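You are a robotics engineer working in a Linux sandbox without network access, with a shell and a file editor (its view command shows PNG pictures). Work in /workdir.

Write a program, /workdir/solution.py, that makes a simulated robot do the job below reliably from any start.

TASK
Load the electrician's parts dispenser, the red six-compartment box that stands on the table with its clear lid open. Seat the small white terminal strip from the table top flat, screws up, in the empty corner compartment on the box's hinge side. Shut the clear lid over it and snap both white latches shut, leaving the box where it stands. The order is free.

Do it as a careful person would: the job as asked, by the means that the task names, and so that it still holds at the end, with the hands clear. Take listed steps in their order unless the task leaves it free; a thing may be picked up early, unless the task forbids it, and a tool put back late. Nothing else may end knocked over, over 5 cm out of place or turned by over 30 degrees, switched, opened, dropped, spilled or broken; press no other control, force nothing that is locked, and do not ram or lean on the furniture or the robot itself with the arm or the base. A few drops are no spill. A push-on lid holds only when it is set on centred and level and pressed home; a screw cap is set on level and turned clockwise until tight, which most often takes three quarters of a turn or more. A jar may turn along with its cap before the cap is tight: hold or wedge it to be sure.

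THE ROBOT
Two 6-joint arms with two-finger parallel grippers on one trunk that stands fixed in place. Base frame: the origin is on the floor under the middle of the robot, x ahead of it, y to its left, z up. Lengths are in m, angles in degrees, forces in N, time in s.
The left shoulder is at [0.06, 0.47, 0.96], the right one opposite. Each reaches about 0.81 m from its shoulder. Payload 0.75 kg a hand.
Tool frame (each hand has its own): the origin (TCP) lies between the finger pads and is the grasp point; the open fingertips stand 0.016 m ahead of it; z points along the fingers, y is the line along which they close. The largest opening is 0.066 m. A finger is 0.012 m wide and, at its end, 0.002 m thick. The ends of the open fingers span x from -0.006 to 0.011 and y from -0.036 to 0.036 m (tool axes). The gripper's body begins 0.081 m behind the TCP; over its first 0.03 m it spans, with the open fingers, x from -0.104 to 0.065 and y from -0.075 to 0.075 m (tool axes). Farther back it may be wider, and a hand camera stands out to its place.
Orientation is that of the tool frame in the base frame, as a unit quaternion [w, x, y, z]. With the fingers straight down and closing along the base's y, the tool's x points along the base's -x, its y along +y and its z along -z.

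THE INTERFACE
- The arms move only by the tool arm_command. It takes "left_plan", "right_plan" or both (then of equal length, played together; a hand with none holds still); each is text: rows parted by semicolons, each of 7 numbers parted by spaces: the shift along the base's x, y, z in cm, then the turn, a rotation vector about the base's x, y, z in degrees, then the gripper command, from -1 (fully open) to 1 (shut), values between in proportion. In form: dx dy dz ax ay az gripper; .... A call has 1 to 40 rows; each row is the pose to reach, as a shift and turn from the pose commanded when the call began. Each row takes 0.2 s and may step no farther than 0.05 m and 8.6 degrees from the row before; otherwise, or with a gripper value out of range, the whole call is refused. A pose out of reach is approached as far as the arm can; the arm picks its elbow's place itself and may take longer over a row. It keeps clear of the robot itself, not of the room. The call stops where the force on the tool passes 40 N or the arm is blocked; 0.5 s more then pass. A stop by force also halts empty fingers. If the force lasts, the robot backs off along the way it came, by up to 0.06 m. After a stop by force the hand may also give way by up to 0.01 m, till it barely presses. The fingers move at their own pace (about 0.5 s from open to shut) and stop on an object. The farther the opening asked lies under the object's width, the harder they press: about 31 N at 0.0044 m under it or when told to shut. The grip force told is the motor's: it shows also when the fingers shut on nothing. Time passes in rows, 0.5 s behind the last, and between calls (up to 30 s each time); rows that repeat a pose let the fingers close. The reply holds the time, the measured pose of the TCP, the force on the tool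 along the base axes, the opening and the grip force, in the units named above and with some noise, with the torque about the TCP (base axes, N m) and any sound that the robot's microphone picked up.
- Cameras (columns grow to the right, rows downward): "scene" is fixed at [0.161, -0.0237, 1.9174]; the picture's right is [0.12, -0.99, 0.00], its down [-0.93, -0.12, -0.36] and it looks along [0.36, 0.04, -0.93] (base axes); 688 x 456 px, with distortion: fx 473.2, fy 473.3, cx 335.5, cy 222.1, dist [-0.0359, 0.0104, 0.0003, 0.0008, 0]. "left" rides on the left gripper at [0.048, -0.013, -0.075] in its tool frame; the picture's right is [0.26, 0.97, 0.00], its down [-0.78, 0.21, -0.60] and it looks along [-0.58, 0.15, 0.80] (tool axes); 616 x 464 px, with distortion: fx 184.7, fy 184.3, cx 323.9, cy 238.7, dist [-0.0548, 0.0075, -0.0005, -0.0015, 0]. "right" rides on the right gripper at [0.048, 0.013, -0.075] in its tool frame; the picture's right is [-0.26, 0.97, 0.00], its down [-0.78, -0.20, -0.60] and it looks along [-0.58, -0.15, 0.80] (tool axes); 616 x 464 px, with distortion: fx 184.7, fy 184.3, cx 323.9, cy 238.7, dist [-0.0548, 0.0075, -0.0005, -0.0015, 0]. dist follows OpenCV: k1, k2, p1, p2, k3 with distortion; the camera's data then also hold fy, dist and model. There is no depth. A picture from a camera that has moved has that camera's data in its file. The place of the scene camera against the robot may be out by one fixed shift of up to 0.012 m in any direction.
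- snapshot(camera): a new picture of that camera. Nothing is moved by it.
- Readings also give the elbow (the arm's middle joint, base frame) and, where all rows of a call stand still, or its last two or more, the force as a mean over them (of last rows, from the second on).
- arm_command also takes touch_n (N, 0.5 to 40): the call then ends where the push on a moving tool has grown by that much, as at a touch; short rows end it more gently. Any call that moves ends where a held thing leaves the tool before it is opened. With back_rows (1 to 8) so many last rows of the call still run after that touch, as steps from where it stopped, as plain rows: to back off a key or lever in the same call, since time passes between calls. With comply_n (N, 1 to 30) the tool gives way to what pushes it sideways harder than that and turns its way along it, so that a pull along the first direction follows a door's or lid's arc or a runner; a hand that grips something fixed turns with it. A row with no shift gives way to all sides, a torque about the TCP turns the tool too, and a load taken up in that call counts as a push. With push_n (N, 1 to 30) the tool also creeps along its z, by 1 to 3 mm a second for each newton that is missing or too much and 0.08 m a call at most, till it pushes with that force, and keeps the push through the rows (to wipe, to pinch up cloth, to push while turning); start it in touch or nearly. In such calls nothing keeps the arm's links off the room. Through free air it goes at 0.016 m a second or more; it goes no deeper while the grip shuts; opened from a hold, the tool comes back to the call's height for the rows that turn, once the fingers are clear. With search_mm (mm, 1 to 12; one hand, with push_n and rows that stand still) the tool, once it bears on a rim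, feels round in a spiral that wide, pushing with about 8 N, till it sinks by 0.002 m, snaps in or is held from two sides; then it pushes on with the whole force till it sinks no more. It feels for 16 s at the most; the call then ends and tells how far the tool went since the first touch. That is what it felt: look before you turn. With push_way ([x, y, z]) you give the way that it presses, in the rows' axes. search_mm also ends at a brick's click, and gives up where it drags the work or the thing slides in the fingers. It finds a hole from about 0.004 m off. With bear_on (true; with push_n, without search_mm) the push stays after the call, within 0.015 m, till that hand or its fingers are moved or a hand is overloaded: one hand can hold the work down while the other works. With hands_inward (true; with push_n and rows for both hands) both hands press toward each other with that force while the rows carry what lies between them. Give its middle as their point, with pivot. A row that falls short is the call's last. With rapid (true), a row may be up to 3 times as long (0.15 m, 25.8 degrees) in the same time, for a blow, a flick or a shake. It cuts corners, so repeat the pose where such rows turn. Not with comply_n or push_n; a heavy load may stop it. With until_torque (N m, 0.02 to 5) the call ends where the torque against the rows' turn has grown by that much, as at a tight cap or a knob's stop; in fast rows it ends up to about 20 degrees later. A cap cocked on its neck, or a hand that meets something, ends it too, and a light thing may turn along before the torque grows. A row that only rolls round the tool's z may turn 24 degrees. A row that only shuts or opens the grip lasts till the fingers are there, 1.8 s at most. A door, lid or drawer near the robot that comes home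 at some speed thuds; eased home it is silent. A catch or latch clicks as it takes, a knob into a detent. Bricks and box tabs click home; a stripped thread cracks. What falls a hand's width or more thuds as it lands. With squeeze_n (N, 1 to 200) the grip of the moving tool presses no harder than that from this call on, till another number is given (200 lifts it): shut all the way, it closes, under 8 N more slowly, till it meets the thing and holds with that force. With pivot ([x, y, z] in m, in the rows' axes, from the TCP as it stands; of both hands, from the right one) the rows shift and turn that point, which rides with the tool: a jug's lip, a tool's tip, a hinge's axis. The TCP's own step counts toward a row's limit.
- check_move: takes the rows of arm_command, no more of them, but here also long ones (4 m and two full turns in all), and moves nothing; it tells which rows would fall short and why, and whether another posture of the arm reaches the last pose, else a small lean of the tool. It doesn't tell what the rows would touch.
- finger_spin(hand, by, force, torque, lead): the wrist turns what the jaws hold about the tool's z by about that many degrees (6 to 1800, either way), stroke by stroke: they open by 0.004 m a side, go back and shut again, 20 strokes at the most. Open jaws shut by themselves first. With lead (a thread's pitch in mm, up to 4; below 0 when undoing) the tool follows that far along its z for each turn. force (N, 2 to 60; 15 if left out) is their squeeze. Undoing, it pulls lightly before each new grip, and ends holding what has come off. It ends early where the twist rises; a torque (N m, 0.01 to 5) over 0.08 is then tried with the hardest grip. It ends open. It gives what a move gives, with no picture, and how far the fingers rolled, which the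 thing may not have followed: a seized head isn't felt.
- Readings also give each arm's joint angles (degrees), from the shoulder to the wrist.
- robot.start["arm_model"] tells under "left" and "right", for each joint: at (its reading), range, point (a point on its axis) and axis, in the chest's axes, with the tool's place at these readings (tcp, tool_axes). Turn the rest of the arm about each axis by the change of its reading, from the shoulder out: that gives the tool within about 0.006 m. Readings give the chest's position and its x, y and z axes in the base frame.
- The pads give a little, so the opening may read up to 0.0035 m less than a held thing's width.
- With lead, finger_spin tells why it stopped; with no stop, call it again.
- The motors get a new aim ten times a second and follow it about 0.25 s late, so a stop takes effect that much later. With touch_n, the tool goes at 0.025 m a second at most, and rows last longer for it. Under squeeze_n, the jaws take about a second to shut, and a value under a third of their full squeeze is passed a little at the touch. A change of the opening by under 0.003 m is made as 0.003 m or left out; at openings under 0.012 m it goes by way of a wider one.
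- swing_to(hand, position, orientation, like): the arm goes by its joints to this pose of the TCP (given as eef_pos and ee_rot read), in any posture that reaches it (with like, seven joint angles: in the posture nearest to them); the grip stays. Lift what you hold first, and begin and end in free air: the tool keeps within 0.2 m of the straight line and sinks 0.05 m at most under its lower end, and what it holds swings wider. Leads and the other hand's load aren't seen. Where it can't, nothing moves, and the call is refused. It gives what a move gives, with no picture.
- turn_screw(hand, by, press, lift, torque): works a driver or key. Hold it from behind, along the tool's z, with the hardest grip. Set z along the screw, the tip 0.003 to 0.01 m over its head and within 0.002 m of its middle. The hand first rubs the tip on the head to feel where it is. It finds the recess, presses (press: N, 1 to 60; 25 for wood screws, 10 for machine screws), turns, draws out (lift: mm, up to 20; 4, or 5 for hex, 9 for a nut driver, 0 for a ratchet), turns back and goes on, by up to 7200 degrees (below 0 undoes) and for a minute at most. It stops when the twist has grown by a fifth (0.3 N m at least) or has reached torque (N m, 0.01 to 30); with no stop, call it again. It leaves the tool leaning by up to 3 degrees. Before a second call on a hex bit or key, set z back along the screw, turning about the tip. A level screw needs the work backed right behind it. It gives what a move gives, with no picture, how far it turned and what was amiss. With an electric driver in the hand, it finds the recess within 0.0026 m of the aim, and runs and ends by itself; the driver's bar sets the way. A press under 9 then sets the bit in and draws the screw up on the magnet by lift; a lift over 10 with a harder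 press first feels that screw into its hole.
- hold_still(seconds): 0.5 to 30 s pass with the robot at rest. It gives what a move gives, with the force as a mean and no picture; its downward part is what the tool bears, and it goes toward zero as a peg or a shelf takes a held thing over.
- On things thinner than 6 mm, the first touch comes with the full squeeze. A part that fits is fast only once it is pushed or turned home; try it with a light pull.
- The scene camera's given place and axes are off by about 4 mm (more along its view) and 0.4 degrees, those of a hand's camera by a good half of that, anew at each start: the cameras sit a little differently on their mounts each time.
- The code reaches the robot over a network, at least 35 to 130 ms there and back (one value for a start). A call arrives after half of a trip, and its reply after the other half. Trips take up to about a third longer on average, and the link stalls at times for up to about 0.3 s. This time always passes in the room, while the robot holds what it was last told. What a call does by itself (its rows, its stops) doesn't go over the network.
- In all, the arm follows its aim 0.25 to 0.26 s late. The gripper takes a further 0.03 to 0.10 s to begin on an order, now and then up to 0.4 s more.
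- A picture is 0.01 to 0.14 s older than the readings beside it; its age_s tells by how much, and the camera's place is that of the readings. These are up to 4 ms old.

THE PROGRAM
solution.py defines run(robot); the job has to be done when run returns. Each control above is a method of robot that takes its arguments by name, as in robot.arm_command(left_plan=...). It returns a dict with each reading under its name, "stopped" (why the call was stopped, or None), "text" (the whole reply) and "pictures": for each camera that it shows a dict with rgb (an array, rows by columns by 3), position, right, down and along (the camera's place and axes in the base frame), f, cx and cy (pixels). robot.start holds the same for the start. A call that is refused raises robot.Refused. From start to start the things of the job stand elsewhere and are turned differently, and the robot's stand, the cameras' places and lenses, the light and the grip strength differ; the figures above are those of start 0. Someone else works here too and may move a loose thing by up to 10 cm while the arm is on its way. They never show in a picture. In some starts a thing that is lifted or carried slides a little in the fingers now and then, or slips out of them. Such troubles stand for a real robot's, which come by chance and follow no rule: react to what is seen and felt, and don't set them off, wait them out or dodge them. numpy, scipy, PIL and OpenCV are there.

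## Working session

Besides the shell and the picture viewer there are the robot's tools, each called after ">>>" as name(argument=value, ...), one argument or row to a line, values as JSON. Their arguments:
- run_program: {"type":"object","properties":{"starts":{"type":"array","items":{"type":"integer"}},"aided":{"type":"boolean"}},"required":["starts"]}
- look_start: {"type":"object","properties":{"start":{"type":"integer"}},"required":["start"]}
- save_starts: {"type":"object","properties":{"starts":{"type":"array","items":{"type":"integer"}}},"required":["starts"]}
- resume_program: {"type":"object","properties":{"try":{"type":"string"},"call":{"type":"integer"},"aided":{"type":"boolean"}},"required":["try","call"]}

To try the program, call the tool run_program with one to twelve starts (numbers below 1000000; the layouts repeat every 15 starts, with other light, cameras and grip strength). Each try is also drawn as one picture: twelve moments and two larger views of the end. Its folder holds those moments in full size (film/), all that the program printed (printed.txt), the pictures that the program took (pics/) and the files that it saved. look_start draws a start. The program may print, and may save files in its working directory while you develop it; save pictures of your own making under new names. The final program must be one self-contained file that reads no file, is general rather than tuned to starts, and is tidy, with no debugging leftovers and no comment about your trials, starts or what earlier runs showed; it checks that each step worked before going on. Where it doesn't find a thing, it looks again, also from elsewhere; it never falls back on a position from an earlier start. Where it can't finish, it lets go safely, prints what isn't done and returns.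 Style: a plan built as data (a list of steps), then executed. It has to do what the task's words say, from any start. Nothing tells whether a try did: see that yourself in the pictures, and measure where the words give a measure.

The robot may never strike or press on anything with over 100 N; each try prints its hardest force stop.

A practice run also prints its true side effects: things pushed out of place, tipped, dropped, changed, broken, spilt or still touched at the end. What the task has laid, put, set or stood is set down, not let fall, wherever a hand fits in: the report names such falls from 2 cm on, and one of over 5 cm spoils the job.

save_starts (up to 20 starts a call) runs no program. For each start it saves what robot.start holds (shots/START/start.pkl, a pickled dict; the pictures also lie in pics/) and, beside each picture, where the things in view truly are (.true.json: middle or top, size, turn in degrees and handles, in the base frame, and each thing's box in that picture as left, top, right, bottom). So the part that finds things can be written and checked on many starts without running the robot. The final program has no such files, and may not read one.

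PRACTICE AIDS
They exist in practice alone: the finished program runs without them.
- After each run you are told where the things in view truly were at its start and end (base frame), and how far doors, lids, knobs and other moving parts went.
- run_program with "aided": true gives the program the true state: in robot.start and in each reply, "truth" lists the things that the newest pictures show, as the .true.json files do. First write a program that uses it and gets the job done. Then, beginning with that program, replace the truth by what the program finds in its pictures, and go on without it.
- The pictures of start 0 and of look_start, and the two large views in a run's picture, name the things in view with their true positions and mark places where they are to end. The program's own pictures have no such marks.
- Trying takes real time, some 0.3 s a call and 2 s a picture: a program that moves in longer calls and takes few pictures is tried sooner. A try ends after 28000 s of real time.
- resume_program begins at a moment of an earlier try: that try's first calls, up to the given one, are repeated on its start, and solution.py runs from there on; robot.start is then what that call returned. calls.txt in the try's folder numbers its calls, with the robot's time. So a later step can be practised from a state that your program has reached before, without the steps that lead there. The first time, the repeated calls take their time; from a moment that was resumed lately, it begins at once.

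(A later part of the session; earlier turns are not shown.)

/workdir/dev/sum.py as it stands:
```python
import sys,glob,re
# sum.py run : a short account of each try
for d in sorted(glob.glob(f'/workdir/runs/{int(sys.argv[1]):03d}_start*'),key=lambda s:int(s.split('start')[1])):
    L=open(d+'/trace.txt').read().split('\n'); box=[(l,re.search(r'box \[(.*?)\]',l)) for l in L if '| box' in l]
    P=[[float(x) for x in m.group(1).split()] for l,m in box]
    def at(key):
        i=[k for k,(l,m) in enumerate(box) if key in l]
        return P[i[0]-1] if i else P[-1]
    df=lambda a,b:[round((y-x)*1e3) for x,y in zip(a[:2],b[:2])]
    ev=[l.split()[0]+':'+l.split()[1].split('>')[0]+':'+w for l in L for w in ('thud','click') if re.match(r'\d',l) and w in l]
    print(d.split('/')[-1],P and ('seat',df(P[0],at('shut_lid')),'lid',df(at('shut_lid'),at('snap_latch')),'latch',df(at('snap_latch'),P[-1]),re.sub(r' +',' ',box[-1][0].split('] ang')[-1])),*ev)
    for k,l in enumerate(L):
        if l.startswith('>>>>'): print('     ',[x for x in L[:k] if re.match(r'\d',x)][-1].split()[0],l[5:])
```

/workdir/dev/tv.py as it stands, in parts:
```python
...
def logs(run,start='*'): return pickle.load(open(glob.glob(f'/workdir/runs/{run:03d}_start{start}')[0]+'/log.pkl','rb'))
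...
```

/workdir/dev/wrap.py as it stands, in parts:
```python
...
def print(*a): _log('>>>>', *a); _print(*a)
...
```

>>> run_program(
  starts=[125,141,144,145,146,147,148,149],
  aided=true,
)

```text
start 125: the program ran to its end; ended at 251 s after 163 calls; force stops 0; side effects: none; picture: runs/033_start125/film.png
truly, at the start (base frame, m): terminal strip middle [0.487, -0.133, 0.887], turned -154.0 degrees; empty corner of the wiring compartment box top [0.566, 0.059, 0.888], turned -90.0 degrees; wiring compartment box lid middle [0.62, 0.124, 0.995], turned to 91.9 degrees (shut 0.0, open 92.0); wiring compartment box left latch middle [0.448, 0.185, 0.928], turned to 45.5 degrees (shut 0.0, open 80.0); wiring compartment box right latch middle [0.449, 0.061, 0.928], turned to 45.3 degrees (shut 0.0, open 80.0); voltage pen switch middle [0.448, 0.322, 0.903], slid to 0.0 (shut 0.0, open 0.01); voltage pen middle [0.46, 0.281, 0.889], turned -74.0 degrees; cartridge fuse middle [0.498, 0.126, 0.899], turned -87.0 degrees; wiring compartment box middle [0.533, 0.124, 0.908], turned -90.0 degrees; wire connector middle [0.503, 0.055, 0.9], turned -97.0 degrees; cartridge fuse middle [0.567, 0.186, 0.892], turned -88.0 degrees; wire connector middle [0.567, 0.12, 0.893], turned -86.0 degrees
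truly, at the end (base frame, m): terminal strip middle [0.575, 0.047, 0.893], turned 149.0 degrees; empty corner of the wiring compartment box top [0.576, 0.053, 0.885], turned -86.0 degrees; wiring compartment box lid middle [0.537, 0.115, 0.929], turned to -0.0 degrees (shut 0.0, open 92.0); wiring compartment box left latch middle [0.459, 0.172, 0.928], turned to 0.0 degrees (shut 0.0, open 80.0); wiring compartment box right latch middle [0.467, 0.048, 0.924], turned to 0.0 degrees (shut 0.0, open 80.0); voltage pen switch middle [0.446, 0.324, 0.92], slid to 0.0 (shut 0.0, open 0.01); voltage pen middle [0.457, 0.285, 0.898], turned -73.0 degrees; cartridge fuse middle [0.501, 0.115, 0.892], turned -84.0 degrees; wiring compartment box middle [0.538, 0.115, 0.905], turned -86.0 degrees; cartridge fuse middle [0.569, 0.179, 0.895], turned -85.0 degrees; wire connector middle [0.512, 0.038, 0.891], turned -94.0 degrees; wire connector middle [0.572, 0.111, 0.893], turned -84.0 degrees
truly, parts that move: wiring compartment box lid turns from 0 (shut) to 92 (open) degrees: 91.9 at the start, -0 to 92 on the way, -0 at the end; wiring compartment box left latch turns from 0 (shut) to 80 (open) degrees: 45.5 at the start, -0 to 45.7 on the way, 0 at the end; wiring compartment box right latch turns from 0 (shut) to 80 (open) degrees: 45.3 at the start, -0 to 45.4 on the way, 0 at the end; voltage pen switch slides from 0 (shut) to 10 (open) mm: 0 at the start, 0 to 0 on the way, 0 at the end; pipe bender lever turns from 0 (shut) to 100 (open) degrees: 0 at the start, 0 to 0 on the way, 0 at the end; socket parts drawer slides from 0 (shut) to 372 (open) mm: 0 at the start, 0 to 0 on the way, 0 at the end; cross-line laser switch slides from 0 (shut) to 24 (open) mm: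 0 at the start, 0 to 0 on the way, 0 at the end; last length of the pipe in the bender turns from 0 (shut) to 30 (open) degrees: 0 at the start, 0 to 0 on the way, 0 at the end
Done: the strip is seated, the lid is shut and both latches have clicked.

start 141: the program ran to its end; ended at 314 s after 196 calls; force stops 0; side effects: none; picture: runs/033_start141/film.png
truly, at the start (base frame, m): terminal strip middle [0.371, -0.033, 0.887], turned 119.0 degrees; empty corner of the wiring compartment box top [0.566, 0.059, 0.888], turned -90.0 degrees; wiring compartment box lid middle [0.62, 0.124, 0.995], turned to 91.9 degrees (shut 0.0, open 92.0); wiring compartment box left latch middle [0.448, 0.185, 0.928], turned to 45.5 degrees (shut 0.0, open 80.0); wiring compartment box right latch middle [0.449, 0.061, 0.928], turned to 45.3 degrees (shut 0.0, open 80.0); voltage pen switch middle [0.448, 0.322, 0.903], slid to 0.0 (shut 0.0, open 0.01); voltage pen middle [0.46, 0.281, 0.889], turned -74.0 degrees; cartridge fuse middle [0.498, 0.126, 0.899], turned -87.0 degrees; wiring compartment box middle [0.533, 0.124, 0.908], turned -90.0 degrees; wire connector middle [0.503, 0.055, 0.9], turned -97.0 degrees; cartridge fuse middle [0.567, 0.186, 0.892], turned -88.0 degrees; wire connector middle [0.567, 0.12, 0.893], turned -86.0 degrees
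truly, at the end (base frame, m): terminal strip middle [0.566, 0.05, 0.893], turned -32.0 degrees; empty corner of the wiring compartment box top [0.565, 0.055, 0.886], turned -86.0 degrees; wiring compartment box lid middle [0.526, 0.116, 0.93], turned to -0.0 degrees (shut 0.0, open 92.0); wiring compartment box left latch middle [0.448, 0.173, 0.93], turned to 0.0 degrees (shut 0.0, open 80.0); wiring compartment box right latch middle [0.456, 0.049, 0.924], turned to 0.0 degrees (shut 0.0, open 80.0); voltage pen switch middle [0.447, 0.324, 0.916], slid to 0.0 (shut 0.0, open 0.01); voltage pen middle [0.458, 0.284, 0.896], turned -76.0 degrees; cartridge fuse middle [0.494, 0.117, 0.893], turned -84.0 degrees; wiring compartment box middle [0.527, 0.117, 0.905], turned -86.0 degrees; cartridge fuse middle [0.559, 0.18, 0.896], turned -85.0 degrees; wire connector middle [0.501, 0.046, 0.891], turned -94.0 degrees; wire connector middle [0.562, 0.113, 0.894], turned -83.0 degrees
truly, parts that move: wiring compartment box lid turns from 0 (shut) to 92 (open) degrees: 91.9 at the start, -0 to 92 on the way, -0 at the end; wiring compartment box left latch turns from 0 (shut) to 80 (open) degrees: 45.5 at the start, -0 to 45.7 on the way, 0 at the end; wiring compartment box right latch turns from 0 (shut) to 80 (open) degrees: 45.3 at the start, -0 to 45.4 on the way, 0 at the end; voltage pen switch slides from 0 (shut) to 10 (open) mm: 0 at the start, 0 to 0 on the way, 0 at the end; cabinet lift pawl turns from 0 (shut) to 40 (open) degrees: 0 at the start, 0 to 0 on the way, 0 at the end; pipe bender lever turns from 0 (shut) to 100 (open) degrees: 0 at the start, 0 to 0 on the way, 0 at the end; cross-line laser switch slides from 0 (shut) to 24 (open) mm: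 0 at the start, 0 to 0 on the way, 0 at the end; socket parts drawer slides from 0 (shut) to 372 (open) mm: 0 at the start, 0 to 0 on the way, 0 at the end
Could not lay the strip ready: the strip has moved.
Done: the strip is seated, the lid is shut and both latches have clicked.

start 144: the program ran to its end; ended at 243 s after 169 calls; force stops 0; side effects: none; picture: runs/033_start144/film.png
truly, at the start (base frame, m): terminal strip middle [0.492, -0.152, 0.887], turned -125.0 degrees; empty corner of the wiring compartment box top [0.566, 0.009, 0.888], turned -90.0 degrees; wiring compartment box lid middle [0.62, 0.074, 0.995], turned to 91.9 degrees (shut 0.0, open 92.0); wiring compartment box left latch middle [0.448, 0.135, 0.928], turned to 45.5 degrees (shut 0.0, open 80.0); wiring compartment box right latch middle [0.449, 0.011, 0.928], turned to 45.3 degrees (shut 0.0, open 80.0); voltage pen switch middle [0.448, 0.272, 0.903], slid to 0.0 (shut 0.0, open 0.01); voltage pen middle [0.46, 0.231, 0.889], turned -74.0 degrees; cartridge fuse middle [0.498, 0.076, 0.899], turned -87.0 degrees; wire connector middle [0.503, 0.005, 0.9], turned -97.0 degrees; wiring compartment box middle [0.533, 0.074, 0.908], turned -90.0 degrees; cartridge fuse middle [0.567, 0.136, 0.892], turned -88.0 degrees; wire connector middle [0.567, 0.07, 0.893], turned -86.0 degrees
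truly, at the end (base frame, m): terminal strip middle [0.572, -0.003, 0.893], turned 147.0 degrees; empty corner of the wiring compartment box top [0.569, 0.003, 0.886], turned -89.0 degrees; wiring compartment box lid middle [0.533, 0.065, 0.931], turned to -0.0 degrees (shut 0.0, open 92.0); wiring compartment box left latch middle [0.457, 0.125, 0.931], turned to 0.0 degrees (shut 0.0, open 80.0); wiring compartment box right latch middle [0.46, 0.001, 0.924], turned to 0.0 degrees (shut 0.0, open 80.0); voltage pen switch middle [0.446, 0.275, 0.908], slid to 0.0 (shut 0.0, open 0.01); voltage pen middle [0.457, 0.234, 0.892], turned -75.0 degrees; cartridge fuse middle [0.5, 0.068, 0.894], turned -85.0 degrees; wiring compartment box middle [0.534, 0.066, 0.906], turned -89.0 degrees; wire connector middle [0.508, -0.004, 0.891], turned -95.0 degrees; cartridge fuse middle [0.568, 0.13, 0.898], turned -87.0 degrees; wire connector middle [0.569, 0.062, 0.895], turned -85.0 degrees
truly, parts that move: wiring compartment box lid turns from 0 (shut) to 92 (open) degrees: 91.9 at the start, -0 to 92 on the way, -0 at the end; wiring compartment box left latch turns from 0 (shut) to 80 (open) degrees: 45.5 at the start, -0 to 45.7 on the way, 0 at the end; wiring compartment box right latch turns from 0 (shut) to 80 (open) degrees: 45.3 at the start, -0 to 45.4 on the way, 0 at the end; voltage pen switch slides from 0 (shut) to 10 (open) mm: 0 at the start, 0 to 0 on the way, 0 at the end; pipe bender lever turns from 0 (shut) to 100 (open) degrees: 0 at the start, 0 to 0 on the way, 0 at the end; cross-line laser switch slides from 0 (shut) to 24 (open) mm: 0 at the start, 0 to 0 on the way, 0 at the end; socket parts drawer slides from 0 (shut) to 372 (open) mm: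 0 at the start, 0 to 0 on the way, 0 at the end; last length of the pipe in the bender turns from 0 (shut) to 30 (open) degrees: 0 at the start, 0 to 0 on the way, 0 at the end
Done: the strip is seated, the lid is shut and both latches have clicked.

start 145: the program ran to its end; ended at 827 s after 500 calls; force stops 11, the hardest at 40 N; side effects: none; picture: runs/033_start145/film.png
truly, at the start (base frame, m): terminal strip middle [0.602, -0.081, 0.887], turned -162.0 degrees; empty corner of the wiring compartment box top [0.566, 0.009, 0.888], turned -90.0 degrees; wiring compartment box lid middle [0.62, 0.074, 0.995], turned to 91.9 degrees (shut 0.0, open 92.0); wiring compartment box left latch middle [0.448, 0.135, 0.928], turned to 45.5 degrees (shut 0.0, open 80.0); wiring compartment box right latch middle [0.449, 0.011, 0.928], turned to 45.3 degrees (shut 0.0, open 80.0); voltage pen switch middle [0.448, 0.272, 0.903], slid to 0.0 (shut 0.0, open 0.01); voltage pen middle [0.46, 0.231, 0.889], turned -74.0 degrees; cartridge fuse middle [0.498, 0.076, 0.899], turned -87.0 degrees; wire connector middle [0.503, 0.005, 0.9], turned -97.0 degrees; wiring compartment box middle [0.533, 0.074, 0.908], turned -90.0 degrees; cartridge fuse middle [0.567, 0.136, 0.892], turned -88.0 degrees
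truly, at the end (base frame, m): terminal strip middle [0.572, -0.008, 0.893], turned -30.0 degrees; empty corner of the wiring compartment box top [0.571, 0.0, 0.886], turned -89.0 degrees; wiring compartment box lid middle [0.534, 0.062, 0.93], turned to -0.0 degrees (shut 0.0, open 92.0); wiring compartment box left latch middle [0.459, 0.122, 0.93], turned to 0.0 degrees (shut 0.0, open 80.0); wiring compartment box right latch middle [0.462, -0.001, 0.924], turned to 0.0 degrees (shut 0.0, open 80.0); voltage pen switch middle [0.449, 0.273, 0.914], slid to 0.0 (shut 0.0, open 0.01); voltage pen middle [0.459, 0.232, 0.895], turned -76.0 degrees; cartridge fuse middle [0.502, 0.065, 0.894], turned -86.0 degrees; wiring compartment box middle [0.535, 0.063, 0.906], turned -89.0 degrees; wire connector middle [0.509, -0.007, 0.891], turned -95.0 degrees; cartridge fuse middle [0.569, 0.128, 0.897], turned -88.0 degrees
truly, parts that move: wiring compartment box lid turns from 0 (shut) to 92 (open) degrees: 91.9 at the start, -0 to 92 on the way, -0 at the end; wiring compartment box left latch turns from 0 (shut) to 80 (open) degrees: 45.5 at the start, -0 to 45.8 on the way, 0 at the end; wiring compartment box right latch turns from 0 (shut) to 80 (open) degrees: 45.3 at the start, -0 to 45.4 on the way, 0 at the end; voltage pen switch slides from 0 (shut) to 10 (open) mm: 0 at the start, 0 to 0 on the way, 0 at the end; pipe bender lever turns from 0 (shut) to 100 (open) degrees: 0 at the start, 0 to 0 on the way, 0 at the end; cross-line laser switch slides from 0 (shut) to 24 (open) mm: 0 at the start, 0 to 0 on the way, 0 at the end; socket parts drawer slides from 0 (shut) to 372 (open) mm: 0 at the start, 0 to 0 on the way, 0 at the end; last length of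 the pipe in the bender turns from 0 (shut) to 30 (open) degrees: 0 at the start, 0 to 0 on the way, 0 at the end
Could not seat the strip: the left arm was stopped: stopped in row 2 (left hand): the force on the tool passed its limit at 40 N (the readings are from after the stop); the commanded pose is now the measured one.
Could not seat the strip: the left arm was stopped: stopped in row 2 (left hand): the force on the tool passed its limit at 40 N (the readings are from after the stop); the commanded pose is now the measured one.
Could not seat the strip: the left arm was stopped: stopped in row 3 (left hand): the force on the tool passed its limit at 40 N (the readings are from after the stop); the commanded pose is now the measured one.
Could not pick up the strip: the strip is not in the fingers.
Could not seat the strip: the left arm was stopped: stopped in row 2 (left hand): the force on the tool passed its limit at 40 N (the readings are from after the stop); the commanded pose is now the measured one.
Could not lay the strip ready: the right arm was stopped: stopped in row 1 (right hand): the force on the tool passed its limit at 40 N (the readings are from after the stop); the commanded pose is now the measured one.
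Done: the strip is seated, the lid is shut and both latches have clicked.

start 146: the program ran to its end; ended at 287 s after 200 calls; force stops 0; side effects: none; picture: runs/033_start146/film.png
truly, at the start (base frame, m): terminal strip middle [0.498, -0.091, 0.887], turned 152.0 degrees; empty corner of the wiring compartment box top [0.566, 0.059, 0.888], turned -90.0 degrees; wiring compartment box lid middle [0.62, 0.124, 0.995], turned to 91.9 degrees (shut 0.0, open 92.0); wiring compartment box left latch middle [0.448, 0.185, 0.928], turned to 45.5 degrees (shut 0.0, open 80.0); wiring compartment box right latch middle [0.449, 0.061, 0.928], turned to 45.3 degrees (shut 0.0, open 80.0); voltage pen switch middle [0.448, 0.322, 0.903], slid to 0.0 (shut 0.0, open 0.01); cartridge fuse middle [0.498, 0.126, 0.899], turned -87.0 degrees; voltage pen middle [0.46, 0.281, 0.889], turned -74.0 degrees; wire connector middle [0.503, 0.055, 0.9], turned -97.0 degrees; wiring compartment box middle [0.533, 0.124, 0.908], turned -90.0 degrees; cartridge fuse middle [0.567, 0.186, 0.892], turned -88.0 degrees; wire connector middle [0.567, 0.12, 0.893], turned -86.0 degrees
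truly, at the end (base frame, m): terminal strip middle [0.584, 0.04, 0.891], turned 156.0 degrees; empty corner of the wiring compartment box top [0.583, 0.046, 0.884], turned -88.0 degrees; wiring compartment box lid middle [0.545, 0.11, 0.925], turned to -0.0 degrees (shut 0.0, open 92.0); wiring compartment box left latch middle [0.469, 0.169, 0.922], turned to 0.0 degrees (shut 0.0, open 80.0); wiring compartment box right latch middle [0.473, 0.045, 0.922], turned to 0.0 degrees (shut 0.0, open 80.0); voltage pen switch middle [0.447, 0.327, 0.903], slid to 0.0 (shut 0.0, open 0.01); voltage pen middle [0.458, 0.284, 0.889], turned -75.0 degrees; cartridge fuse middle [0.522, 0.11, 0.889], turned -84.0 degrees; wiring compartment box middle [0.546, 0.11, 0.901], turned -88.0 degrees; wire connector middle [0.53, 0.032, 0.89], turned -91.0 degrees; cartridge fuse middle [0.576, 0.173, 0.889], turned -86.0 degrees; wire connector middle [0.583, 0.104, 0.89], turned -83.0 degrees
truly, parts that move: wiring compartment box lid turns from 0 (shut) to 92 (open) degrees: 91.9 at the start, -0 to 92 on the way, -0 at the end; wiring compartment box left latch turns from 0 (shut) to 80 (open) degrees: 45.5 at the start, -0 to 45.7 on the way, 0 at the end; wiring compartment box right latch turns from 0 (shut) to 80 (open) degrees: 45.3 at the start, -0 to 45.4 on the way, 0 at the end; voltage pen switch slides from 0 (shut) to 10 (open) mm: 0 at the start, 0 to 0 on the way, 0 at the end; cabinet lift pawl turns from 0 (shut) to 40 (open) degrees: 0 at the start, 0 to 0 on the way, 0 at the end; pipe bender lever turns from 0 (shut) to 100 (open) degrees: 0 at the start, 0 to 0 on the way, 0 at the end; cross-line laser switch slides from 0 (shut) to 24 (open) mm: 0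 at the start, 0 to 0 on the way, 0 at the end; socket parts drawer slides from 0 (shut) to 372 (open) mm: 0 at the start, 0 to 0 on the way, 0 at the end
Could not snap the left latch: the latch has not taken.
Done: the strip is seated, the lid is shut and both latches have clicked.

start 147: the program ran to its end; ended at 226 s after 160 calls; force stops 0; side effects: none; picture: runs/033_start147/film.png
truly, at the start (base frame, m): terminal strip middle [0.425, 0.014, 0.887], turned 173.0 degrees; empty corner of the wiring compartment box top [0.616, 0.109, 0.888], turned -90.0 degrees; wiring compartment box lid middle [0.67, 0.174, 0.995], turned to 91.9 degrees (shut 0.0, open 92.0); wiring compartment box left latch middle [0.498, 0.235, 0.928], turned to 45.5 degrees (shut 0.0, open 80.0); wiring compartment box right latch middle [0.499, 0.111, 0.928], turned to 45.3 degrees (shut 0.0, open 80.0); voltage pen switch middle [0.498, 0.372, 0.903], slid to 0.0 (shut 0.0, open 0.01); voltage pen middle [0.51, 0.331, 0.889], turned -74.0 degrees; cartridge fuse middle [0.548, 0.176, 0.899], turned -87.0 degrees; wire connector middle [0.553, 0.105, 0.9], turned -97.0 degrees; wiring compartment box middle [0.583, 0.174, 0.908], turned -90.0 degrees
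truly, at the end (base frame, m): terminal strip middle [0.625, 0.097, 0.893], turned 140.0 degrees; empty corner of the wiring compartment box top [0.622, 0.102, 0.886], turned -88.0 degrees; wiring compartment box lid middle [0.585, 0.164, 0.931], turned to -0.0 degrees (shut 0.0, open 92.0); wiring compartment box left latch middle [0.509, 0.223, 0.931], turned to 0.0 degrees (shut 0.0, open 80.0); wiring compartment box right latch middle [0.512, 0.1, 0.924], turned to 0.0 degrees (shut 0.0, open 80.0); voltage pen switch middle [0.496, 0.374, 0.908], slid to 0.0 (shut 0.0, open 0.01); voltage pen middle [0.507, 0.333, 0.892], turned -74.0 degrees; cartridge fuse middle [0.553, 0.166, 0.894], turned -87.0 degrees; wiring compartment box middle [0.586, 0.165, 0.906], turned -88.0 degrees; wire connector middle [0.559, 0.095, 0.891], turned -96.0 degrees
truly, parts that move: wiring compartment box lid turns from 0 (shut) to 92 (open) degrees: 91.9 at the start, -0 to 92 on the way, -0 at the end; wiring compartment box left latch turns from 0 (shut) to 80 (open) degrees: 45.5 at the start, -0 to 45.6 on the way, 0 at the end; wiring compartment box right latch turns from 0 (shut) to 80 (open) degrees: 45.3 at the start, -0 to 45.3 on the way, 0 at the end; voltage pen switch slides from 0 (shut) to 10 (open) mm: 0 at the start, 0 to 0 on the way, 0 at the end; cross-line laser switch slides from 0 (shut) to 24 (open) mm: 0 at the start, 0 to 0 on the way, 0 at the end; socket parts drawer slides from 0 (shut) to 372 (open) mm: 0 at the start, 0 to 0 on the way, 0 at the end; pipe bender lever turns from 0 (shut) to 100 (open) degrees: 0 at the start, 0 to 0 on the way, 0 at the end; last length of the pipe in the bender turns from 0 (shut) to 30 (open) degrees: 0 at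 the start, 0 to 0 on the way, 0 at the end
Done: the strip is seated, the lid is shut and both latches have clicked.

start 148: the program ran to its end; ended at 254 s after 164 calls; force stops 0; side effects: none; picture: runs/033_start148/film.png
truly, at the start (base frame, m): terminal strip middle [0.569, -0.049, 0.887], turned 56.0 degrees; empty corner of the wiring compartment box top [0.566, 0.059, 0.888], turned -90.0 degrees; wiring compartment box lid middle [0.62, 0.124, 0.995], turned to 91.9 degrees (shut 0.0, open 92.0); wiring compartment box left latch middle [0.448, 0.185, 0.928], turned to 45.5 degrees (shut 0.0, open 80.0); wiring compartment box right latch middle [0.449, 0.061, 0.928], turned to 45.3 degrees (shut 0.0, open 80.0); cartridge fuse middle [0.498, 0.126, 0.899], turned -87.0 degrees; wire connector middle [0.503, 0.055, 0.9], turned -97.0 degrees; voltage pen switch middle [0.448, 0.322, 0.903], slid to 0.0 (shut 0.0, open 0.01); voltage pen middle [0.46, 0.281, 0.889], turned -74.0 degrees; wiring compartment box middle [0.533, 0.124, 0.908], turned -90.0 degrees; wire connector middle [0.567, 0.12, 0.893], turned -86.0 degrees; cartridge fuse middle [0.567, 0.186, 0.892], turned -88.0 degrees
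truly, at the end (base frame, m): terminal strip middle [0.573, 0.048, 0.893], turned -32.0 degrees; empty corner of the wiring compartment box top [0.572, 0.055, 0.886], turned -89.0 degrees; wiring compartment box lid middle [0.535, 0.117, 0.931], turned to -0.0 degrees (shut 0.0, open 92.0); wiring compartment box left latch middle [0.46, 0.178, 0.931], turned to 0.0 degrees (shut 0.0, open 80.0); wiring compartment box right latch middle [0.462, 0.054, 0.924], turned to 0.0 degrees (shut 0.0, open 80.0); cartridge fuse middle [0.503, 0.121, 0.894], turned -87.0 degrees; voltage pen switch middle [0.447, 0.324, 0.908], slid to 0.0 (shut 0.0, open 0.01); voltage pen middle [0.459, 0.283, 0.892], turned -74.0 degrees; wire connector middle [0.507, 0.048, 0.891], turned -96.0 degrees; wiring compartment box middle [0.537, 0.119, 0.907], turned -89.0 degrees; cartridge fuse middle [0.57, 0.183, 0.898], turned -86.0 degrees; wire connector middle [0.571, 0.115, 0.895], turned -85.0 degrees
truly, parts that move: wiring compartment box lid turns from 0 (shut) to 92 (open) degrees: 91.9 at the start, -0 to 91.9 on the way, -0 at the end; wiring compartment box left latch turns from 0 (shut) to 80 (open) degrees: 45.5 at the start, -0 to 45.7 on the way, 0 at the end; wiring compartment box right latch turns from 0 (shut) to 80 (open) degrees: 45.3 at the start, -0 to 45.4 on the way, 0 at the end; voltage pen switch slides from 0 (shut) to 10 (open) mm: 0 at the start, 0 to 0 on the way, 0 at the end; pipe bender lever turns from 0 (shut) to 100 (open) degrees: 0 at the start, 0 to 0 on the way, 0 at the end; cross-line laser switch slides from 0 (shut) to 24 (open) mm: 0 at the start, 0 to 0 on the way, 0 at the end; socket parts drawer slides from 0 (shut) to 372 (open)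 mm: 0 at the start, 0 to 0 on the way, 0 at the end; last length of the pipe in the bender turns from 0 (shut) to 30 (open) degrees: 0 at the start, 0 to 0 on the way, 0 at the end
Done: the strip is seated, the lid is shut and both latches have clicked.

start 149: the program ran to its end; ended at 242 s after 162 calls; force stops 0; side effects: none; picture: runs/033_start149/film.png
truly, at the start (base frame, m): terminal strip middle [0.556, 0.063, 0.887], turned -113.0 degrees; empty corner of the wiring compartment box top [0.566, 0.159, 0.888], turned -90.0 degrees; wiring compartment box lid middle [0.62, 0.224, 0.995], turned to 91.9 degrees (shut 0.0, open 92.0); wiring compartment box left latch middle [0.448, 0.285, 0.928], turned to 45.5 degrees (shut 0.0, open 80.0); wiring compartment box right latch middle [0.449, 0.161, 0.928], turned to 45.3 degrees (shut 0.0, open 80.0); voltage pen switch middle [0.448, 0.422, 0.903], slid to 0.0 (shut 0.0, open 0.01); voltage pen middle [0.46, 0.381, 0.889], turned -74.0 degrees; cartridge fuse middle [0.498, 0.226, 0.899], turned -87.0 degrees; wiring compartment box middle [0.533, 0.224, 0.908], turned -90.0 degrees; wire connector middle [0.503, 0.155, 0.9], turned -97.0 degrees; cartridge fuse middle [0.567, 0.286, 0.892], turned -88.0 degrees; cabinet lift pawl middle [0.665, -0.723, 1.086], turned to 0.0 degrees (shut 0.0, open 40.0)
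truly, at the end (base frame, m): terminal strip middle [0.601, 0.151, 0.891], turned -34.0 degrees; empty corner of the wiring compartment box top [0.599, 0.157, 0.884], turned -86.0 degrees; wiring compartment box lid middle [0.56, 0.22, 0.925], turned to -0.0 degrees (shut 0.0, open 92.0); wiring compartment box left latch middle [0.482, 0.277, 0.922], turned to 0.0 degrees (shut 0.0, open 80.0); wiring compartment box right latch middle [0.49, 0.153, 0.922], turned to 0.0 degrees (shut 0.0, open 80.0); voltage pen switch middle [0.449, 0.433, 0.903], slid to 0.0 (shut 0.0, open 0.01); voltage pen middle [0.462, 0.391, 0.889], turned -74.0 degrees; cartridge fuse middle [0.521, 0.219, 0.889], turned -83.0 degrees
truly, parts that move: wiring compartment box lid turns from 0 (shut) to 92 (open) degrees: 91.9 at the start, -0 to 92 on the way, -0 at the end; wiring compartment box left latch turns from 0 (shut) to 80 (open) degrees: 45.5 at the start, -0 to 45.8 on the way, 0 at the end; wiring compartment box right latch turns from 0 (shut) to 80 (open) degrees: 45.3 at the start, -0 to 45.4 on the way, 0 at the end; voltage pen switch slides from 0 (shut) to 10 (open) mm: 0 at the start, 0 to 0 on the way, 0 at the end; cabinet lift pawl turns from 0 (shut) to 40 (open) degrees: 0 at the start, 0 to 0 on the way, 0 at the end; cross-line laser switch slides from 0 (shut) to 24 (open) mm: 0 at the start, 0 to 0 on the way, 0 at the end; socket parts drawer slides from 0 (shut) to 372 (open) mm: 0 at the start, 0 to 0 on the way, 0 at the end; pipe bender lever turns from 0 (shut) to 100 (open) degrees: 0 at the start, 0 to 0 on the way, 0 at the end
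Done: the strip is seated, the lid is shut and both latches have clicked.
```

```bash
cd /workdir/dev; python3 sum.py 33 | cut -c1-200; grep -n "stopped" ../runs/033_start145/trace.txt | grep -v ">>>>" | cut -c1-130; sed -n '/^5[0-9] carry/,/>>>>/p' ../runs/033_start145/trace.txt | sed 's/stopped in row/STOP/; s/(left hand).*measured one//' | cut -c1-215 | head -40
```

```text
033_start125 ('seat', [0, 2], 'lid', [-6, -8], 'latch', [8, -2], ' -0.0,0.0,0.0 strip [0.575 0.047 0.893] inbox [ 32. -71. -30.] y149.0 t2') 108:shut_lid:thud 130:snap_latch:click 154:snap_latch:click
      163 Done: the strip is seated, the lid is shut and both latches have clicked.
033_start141 ('seat', [-1, 3], 'lid', [-7, -7], 'latch', [0, -3], ' -0.0,0.0,0.0 strip [0.566 0.05 0.893] inbox [ 34. -69. -30.] y-32.0 t3') 142:shut_lid:thud 163:snap_latch:click 187:snap_latch:click
      28 Could not lay the strip ready: the strip has moved.
      196 Done: the strip is seated, the lid is shut and both latches have clicked.
033_start144 ('seat', [-1, 4], 'lid', [-4, -5], 'latch', [4, -7], ' -0.0,0.0,0.0 strip [ 0.572 -0.003 0.893] inbox [ 36. -70. -30.] y147.0 t3') 115:shut_lid:thud 136:snap_latch:click 160:snap_latch:cl
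      169 Done: the strip is seated, the lid is shut and both latches have clicked.
033_start145 ('seat', [-2, 5], 'lid', [-3, -3], 'latch', [5, -13], ' -0.0,0.0,0.0 strip [ 0.572 -0.008 0.893] inbox [ 34. -73. -30.] y-30.0 t3') 446:shut_lid:thud 467:snap_latch:click 491:snap_latch:c
      82 Could not seat the strip: the left arm was stopped: stopped in row 2 (left hand): the force on the tool passed its limit at 40 N (the readings are from after the stop); the commanded pose is 
      145 Could not seat the strip: the left arm was stopped: stopped in row 2 (left hand): the force on the tool passed its limit at 40 N (the readings are from after the stop); the commanded pose is
      208 Could not seat the strip: the left arm was stopped: stopped in row 3 (left hand): the force on the tool passed its limit at 40 N (the readings are from after the stop); the commanded pose is
      247 Could not pick up the strip: the strip is not in the fingers.
      301 Could not seat the strip: the left arm was stopped: stopped in row 2 (left hand): the force on the tool passed its limit at 40 N (the readings are from after the stop); the commanded pose is
      363 Could not lay the strip ready: the right arm was stopped: stopped in row 1 (right hand): the force on the tool passed its limit at 40 N (the readings are from after the stop); the commanded 
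      500 Done: the strip is seated, the lid is shut and both latches have clicked.
033_start146 ('seat', [1, 1], 'lid', [-4, -4], 'latch', [14, -10], ' -0.0,0.0,0.0 strip [0.584 0.04 0.891] inbox [ 34. -72. -31.] y156.0 t0') 113:shut_lid:thud 134:snap_latch:click 191:snap_latch:clic
      165 Could not snap the left latch: the latch has not taken.
      200 Done: the strip is seated, the lid is shut and both latches have clicked.
033_start147 ('seat', [0, 0], 'lid', [-4, -3], 'latch', [5, -6], ' -0.0,0.0,0.0 strip [0.625 0.097 0.893] inbox [ 36. -70. -30.] y140.0 t3') 106:shut_lid:thud 127:snap_latch:click 151:snap_latch:click
      160 Done: the strip is seated, the lid is shut and both latches have clicked.
033_start148 ('seat', [-2, 5], 'lid', [-4, -2], 'latch', [7, -8], ' -0.0,0.0,0.0 strip [0.573 0.048 0.893] inbox [ 34. -72. -30.] y-32.0 t3') 131:snap_latch:click 155:snap_latch:click
      164 Done: the strip is seated, the lid is shut and both latches have clicked.
033_start149 ('seat', [-1, 2], 'lid', [-3, -4], 'latch', [30, -2], ' -0.0,0.0,0.0 strip [0.601 0.151 0.891] inbox [ 35. -70. -31.] y-34.0 t0') 110:shut_lid:thud 132:snap_latch:click 153:snap_latch:cli
      162 Done: the strip is seated, the lid is shut and both latches have clicked.
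155:82 seat_strip>lower_into_cell>follow l 130.4 [ 0.5684 -0.0006  0.9515] w 0.0169 33.0 Fz -0.5 stopped in row 2 (left hand): the
159:84 clear_hands>put_back>withdraw>follow l 132.6 [ 0.5697 -0.001   0.9495] w 0.0169 32.7 Fz -6.4 stopped in row 4 (left hand): 
160:85 clear_hands>put_back>withdraw>follow l 133.9 [0.5651 0.003  0.9464] w 0.0169 33.0 Fz 0.0 stopped in row 4 (left hand): the 
266:145 seat_strip>lower_into_cell>follow l 232.2 [0.5687 0.002  0.9546] w 0.0169 32.7 Fz 5.2 stopped in row 2 (left hand): the fo
287:156 put_back>set_down>withdraw>follow l 251.9 [ 0.4095 -0.1208  0.9087] w 0.0389 0.0 Fz -0.4 stopped in row 3 (left hand): the
378:208 seat_strip>lower_into_cell>follow l 339.7 [ 0.5695 -0.0014  0.9579] w 0.0169 33.0 Fz 4.5 stopped in row 3 (left hand): the
543:301 seat_strip>lower_into_cell>follow l 514.5 [ 0.5709 -0.0033  0.9573] w 0.0169 33.3 Fz 6.0 stopped in row 2 (left hand): the
547:303 clear_hands>put_back>withdraw>follow l 516.7 [ 0.5717 -0.0001  0.948 ] w 0.0169 33.1 Fz -3.7 stopped in row 4 (left hand):
548:304 clear_hands>put_back>withdraw>follow l 518.0 [0.566  0.0033 0.9476] w 0.0169 32.8 Fz -2.8 stopped in row 4 (left hand): th
566:314 put_back>set_down>withdraw>follow l 536.4 [ 0.4111 -0.1207  0.9029] w 0.0389 0.1 Fz 0.0 stopped in row 4 (left hand): the 
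656:363 shift_strip>set_down>release>grip r 638.3 [ 0.4022 -0.078   0.8969] w 0.0328 0.0 Fz -5.1 stopped in row 1 (right hand): th
```

```bash
cd /workdir/dev; python3 - <<'EOF'
from tv import *
L={d['n']:(t,d) for t,d in logs(33,145)}
for n in [*range(72,90),*range(140,147),*range(205,210),*range(298,306),155,156,157,362,363,364,*range(405,424)]:
    t,d=L[n]
    if 'pictures' in d and d['pictures']: continue
    h='right' if 360<n<370 else 'left'
    print(n,t[-32:],d[h+'_eef_pos'],d[h+'_contact_force'],d[h+'_torque'],d[h+'_joint angles'],'STOP' if d['stopped'] else '', len(d['kw'].get(h+'_plan','').split(';')))
EOF
```

```text
72 eat_strip>lower_into_cell>follow [0.5757, -0.0061, 0.9457] [-24.8, 23.8, -4.9] [-0.25, -0.16, 0.0] [44.4, 57.1, 0.0, 26.8, -6.8, 59.5, -170.2]  2
74 rip>lower_into_cell>lower>follow [0.5762, -0.0039, 0.9448] [-19.6, 17.8, -7.1] [-0.19, -0.29, -0.01] [44.2, 57.2, 0.0, 26.6, -6.7, 60.0, -170.6]  1
75 rip>lower_into_cell>lower>follow [0.5786, -0.0064, 0.9394] [-22.3, 21.8, -2.7] [0.18, 0.28, 0.0] [44.2, 58.8, 0.0, 24.7, -6.8, 60.1, -170.4]  1
76 rip>lower_into_cell>lower>follow [0.5754, -0.0029, 0.9209] [-23.1, 22.7, -4.0] [-0.24, -0.17, -0.09] [44.3, 60.6, 0.0, 23.5, -6.9, 62.4, -170.1]  1
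78 rip>lower_into_cell>lower>follow [0.5747, -0.0048, 0.924] [-1.5, 2.2, -2.7] [-0.01, -0.04, -0.01] [44.4, 60.6, 0.0, 23.1, -6.6, 62.4, -170.3]  1
79 rip>lower_into_cell>lower>follow [0.5745, -0.0052, 0.9229] [20.7, -20.6, 1.3] [0.21, 0.28, 0.05] [44.4, 60.3, 0.0, 23.8, -6.6, 61.8, -170.0]  1
81 >lower_into_cell>withdraw>follow [0.577, -0.0078, 0.9447] [24.7, -25.4, 2.0] [0.14, 0.27, 0.04] [44.4, 58.8, 0.0, 23.7, -6.8, 61.0, -170.4]  3
82 eat_strip>lower_into_cell>follow [0.5684, -0.0006, 0.9515] [-0.1, 0.4, -0.5] [-0.16, -0.15, -0.05] [44.5, 52.3, 0.0, 34.9, -7.3, 56.3, -169.6] STOP 2
83 r_hands>put_back>withdraw>follow [0.577, -0.0063, 0.9459] [-24.1, 22.1, -5.4] [-0.14, -0.26, -0.01] [44.3, 58.5, 0.0, 24.0, -6.6, 61.1, -170.5]  2
84 r_hands>put_back>withdraw>follow [0.5697, -0.001, 0.9495] [-25.2, 24.2, -6.4] [-0.25, -0.16, -0.03] [44.4, 54.5, 0.0, 30.8, -6.8, 59.1, -170.5] STOP 9
85 r_hands>put_back>withdraw>follow [0.5651, 0.003, 0.9464] [-9.3, 8.3, 0.0] [0.23, 0.27, 0.06] [44.4, 52.3, 0.0, 35.3, -6.9, 57.5, -170.4] STOP 8
86 r_hands>put_back>withdraw>follow [0.5427, 0.02, 0.9808] [13.1, -12.4, -1.8] [-0.15, -0.25, 0.01] [44.6, 43.1, 0.0, 45.5, -6.1, 57.5, -170.8]  8
87 r_hands>put_back>withdraw>follow [0.3568, -0.0823, 0.9853] [-3.6, 9.6, -0.5] [-0.28, -0.02, -0.09] [67.1, 36.8, 0.0, 56.1, -20.3, 58.1, -151.8]  28
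88 clear_hands>put_back>follow [0.4112, -0.1203, 0.904] [-7.3, 13.5, 0.7] [0.27, 0.17, 0.08] [63.7, 57.7, 0.0, 32.5, -17.8, 59.9, -157.5]  14
89 put_back>set_down>lower>follow [0.412, -0.1225, 0.9044] [8.8, -17.1, 2.3] [0.24, 0.21, 0.1] [63.7, 57.6, 0.0, 32.9, -18.2, 58.8, -156.9]  1
140 rip>lower_into_cell>lower>follow [0.5798, -0.0045, 0.9423] [-21.9, 21.9, -2.4] [0.31, 0.18, 0.08] [44.8, 58.2, 0.0, 25.6, -9.9, 59.7, -165.4]  1
141 rip>lower_into_cell>lower>follow [0.5791, -0.0035, 0.9372] [5.7, -5.6, 5.9] [-0.04, 0.03, 0.0] [44.8, 58.0, 0.0, 26.6, -9.9, 59.2, -165.4]  1
142 rip>lower_into_cell>lower>follow [0.5795, -0.0049, 0.9361] [-8.4, 8.9, 0.3] [0.01, -0.07, 0.01] [44.8, 58.2, 0.0, 26.6, -9.8, 58.8, -165.4]  1
144 >lower_into_cell>withdraw>follow [0.5799, -0.0025, 0.9465] [-4.9, 6.3, -8.4] [-0.2, -0.19, -0.04] [44.9, 58.5, 0.0, 24.1, -10.7, 61.3, -165.2]  3
145 eat_strip>lower_into_cell>follow [0.5687, 0.002, 0.9546] [17.5, -17.8, 5.2] [0.18, 0.27, 0.05] [45.3, 52.4, 0.0, 34.3, -10.9, 57.4, -164.1] STOP 2
146 r_hands>put_back>withdraw>follow [0.5801, -0.0036, 0.9468] [-21.4, 21.1, -4.2] [-0.29, -0.17, -0.06] [45.0, 58.8, 0.0, 23.4, -10.9, 61.3, -164.9]  2
205 rip>lower_into_cell>lower>follow [0.5755, -0.0025, 0.9347] [-13.9, 14.3, -4.8] [-0.3, -0.13, -0.03] [45.0, 60.0, 0.0, 22.5, -9.6, 63.4, -165.5]  1
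207 >lower_into_cell>withdraw>follow [0.575, -0.0045, 0.9405] [-1.3, 2.1, -8.3] [-0.18, -0.04, 0.0] [45.2, 59.3, 0.0, 23.1, -10.1, 62.7, -165.6]  3
208 eat_strip>lower_into_cell>follow [0.5695, -0.0014, 0.9579] [11.2, -11.2, 4.5] [0.21, 0.27, 0.09] [45.4, 53.1, 0.0, 32.4, -10.8, 58.0, -164.4] STOP 3
209 r_hands>put_back>withdraw>follow [0.5777, -0.005, 0.9426] [-15.3, 16.2, -1.5] [-0.14, -0.26, -0.08] [45.1, 60.2, 0.0, 21.2, -10.2, 63.2, -165.7]  2
298 rip>lower_into_cell>lower>follow [0.5772, -0.0054, 0.9399] [-18.5, 18.6, -4.7] [-0.14, -0.24, 0.0] [45.0, 59.9, 0.0, 22.0, -9.6, 62.7, -165.9]  1
300 >lower_into_cell>withdraw>follow [0.5785, -0.0046, 0.9471] [8.5, -8.8, -4.3] [-0.21, -0.13, -0.07] [45.0, 58.3, 0.0, 24.4, -10.3, 60.9, -165.5]  3
301 eat_strip>lower_into_cell>follow [0.5709, -0.0033, 0.9573] [16.2, -17.3, 6.0] [0.18, 0.26, 0.02] [45.5, 53.2, 0.0, 32.7, -11.3, 56.8, -164.6] STOP 2
302 r_hands>put_back>withdraw>follow [0.5747, -0.0058, 0.9464] [-24.5, 24.5, -5.5] [-0.14, -0.24, -0.06] [45.4, 57.3, 0.0, 26.4, -11.0, 60.2, -165.0]  2
303 r_hands>put_back>withdraw>follow [0.5717, -0.0001, 0.948] [-24.1, 24.4, -3.7] [0.17, 0.29, 0.03] [45.2, 55.0, 0.0, 30.3, -10.7, 59.3, -165.1] STOP 9
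304 r_hands>put_back>withdraw>follow [0.566, 0.0033, 0.9476] [-17.4, 17.5, -2.8] [0.17, 0.3, 0.01] [45.3, 52.5, 0.0, 35.0, -10.6, 57.7, -165.0] STOP 9
305 r_hands>put_back>withdraw>follow [0.5431, 0.0181, 0.9838] [20.6, -19.8, 1.0] [-0.12, -0.28, -0.02] [45.6, 43.1, 0.0, 45.3, -9.9, 57.2, -165.4]  8
155 put_back>set_down>release>grip [0.4157, -0.1248, 0.8966] [10.1, -18.2, 0.0] [-0.06, 0.03, -0.03] [63.4, 58.7, 0.0, 32.3, -17.6, 57.7, -156.8]  4
156 ut_back>set_down>withdraw>follow [0.4095, -0.1208, 0.9087] [-11.8, 24.7, -0.4] [0.25, 0.25, 0.1] [63.8, 55.5, 0.0, 36.3, -18.1, 57.1, -156.0] STOP 13
157 ut_back>set_down>withdraw>follow [0.3723, -0.0901, 0.9668] [12.4, -27.7, 1.5] [-0.29, -0.04, -0.08] [65.9, 40.3, 0.0, 53.5, -19.7, 56.4, -152.8]  12
362 ft_strip>set_down>release>follow [0.4041, -0.0756, 0.898] [8.0, 10.3, 21.3] [-0.54, 0.29, -0.02] [48.1, 38.0, 0.0, 63.9, 2.1, 78.6, -92.4]  1
363 hift_strip>set_down>release>grip [0.4022, -0.078, 0.8969] [-3.5, -5.4, -5.1] [0.23, -0.11, -0.06] [48.1, 38.0, 0.0, 64.3, 2.2, 79.0, -91.9] STOP 4
364 clear_hands>park>withdraw>follow [0.4074, -0.0799, 0.9642] [-0.6, 0.7, -8.9] [0.31, -0.27, -0.04] [47.5, 36.5, 0.0, 53.8, 2.1, 90.8, -92.5]  10
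405 eat_strip>lower_into_cell>follow [0.5755, -0.0066, 0.9462] [-23.8, 25.1, -5.7] [-0.25, -0.15, -0.06] [44.6, 57.4, 0.0, 26.1, -7.7, 59.9, -168.9]  2
407 rip>lower_into_cell>lower>follow [0.5763, -0.0074, 0.947] [-4.3, 3.8, -4.8] [0.28, 0.18, 0.05] [44.5, 57.4, 0.0, 26.1, -7.0, 59.5, -169.4]  1
408 rip>lower_into_cell>lower>follow [0.576, -0.0092, 0.9327] [-21.8, 23.1, -3.2] [-0.28, -0.14, -0.04] [44.8, 60.0, 0.0, 23.3, -7.7, 61.1, -168.7]  2
409 rip>lower_into_cell>lower>follow [0.5733, -0.0053, 0.9301] [4.5, -5.2, -5.6] [-0.11, -0.28, 0.0] [44.5, 60.1, 0.0, 22.9, -6.9, 62.9, -169.8]  1
410 rip>lower_into_cell>lower>follow [0.5746, -0.0035, 0.9271] [15.8, -15.2, -1.1] [0.17, -0.01, 0.03] [44.4, 59.8, 0.0, 24.1, -7.2, 62.2, -169.3]  1
412 rip>lower_into_cell>lower>follow [0.5725, -0.0053, 0.9248] [21.7, -20.9, 1.3] [0.08, 0.17, 0.0] [44.8, 59.6, 0.0, 25.0, -7.7, 61.6, -168.7]  1
413 rip>lower_into_cell>lower>follow [0.5726, -0.0043, 0.9127] [-1.1, 0.2, 3.5] [0.23, 0.05, 0.04] [44.6, 60.3, 0.0, 25.6, -7.2, 61.2, -169.5]  2
414 rip>lower_into_cell>lower>follow [0.573, -0.0046, 0.9121] [-20.7, 19.2, -0.4] [-0.11, -0.08, -0.12] [44.6, 60.3, 0.0, 25.7, -7.3, 60.9, -169.1]  1
415 rip>lower_into_cell>lower>follow [0.5732, -0.0052, 0.9116] [14.7, -14.7, 13.1] [0.63, 0.4, 0.08] [44.6, 60.1, 0.0, 26.3, -7.3, 60.1, -168.7]  1
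417 seat_strip>leave_cell>grip [0.573, -0.0057, 0.9119] [2.4, -2.9, 8.3] [0.25, 0.04, -0.04] [44.6, 60.1, 0.0, 26.3, -7.2, 60.1, -168.9]  4
418 seat_strip>leave_cell>grip [0.5731, -0.0056, 0.9119] [2.2, -3.1, 8.8] [0.3, 0.05, -0.05] [44.6, 60.1, 0.0, 26.3, -7.2, 60.1, -168.9]  4
419 strip>leave_cell>withdraw>follow [0.5638, 0.0001, 0.9267] [28.7, -27.5, 1.9] [0.15, 0.27, -0.02] [44.9, 54.7, 0.0, 33.9, -7.7, 58.2, -167.9]  5
421 strip>leave_cell>withdraw>follow [0.543, 0.0153, 0.9522] [23.5, -23.5, 1.8] [-0.13, -0.24, -0.06] [45.4, 46.0, 0.0, 45.0, -8.3, 57.0, -167.0]  7
423 look_over_box>go>travel>swing [0.2474, 0.2802, 1.169] [7.7, -9.5, 9.2] [-0.12, -0.27, 0.1] [45.4, -14.4, 0.0, 84.3, 0.0, 109.5, -167.2]  1
```

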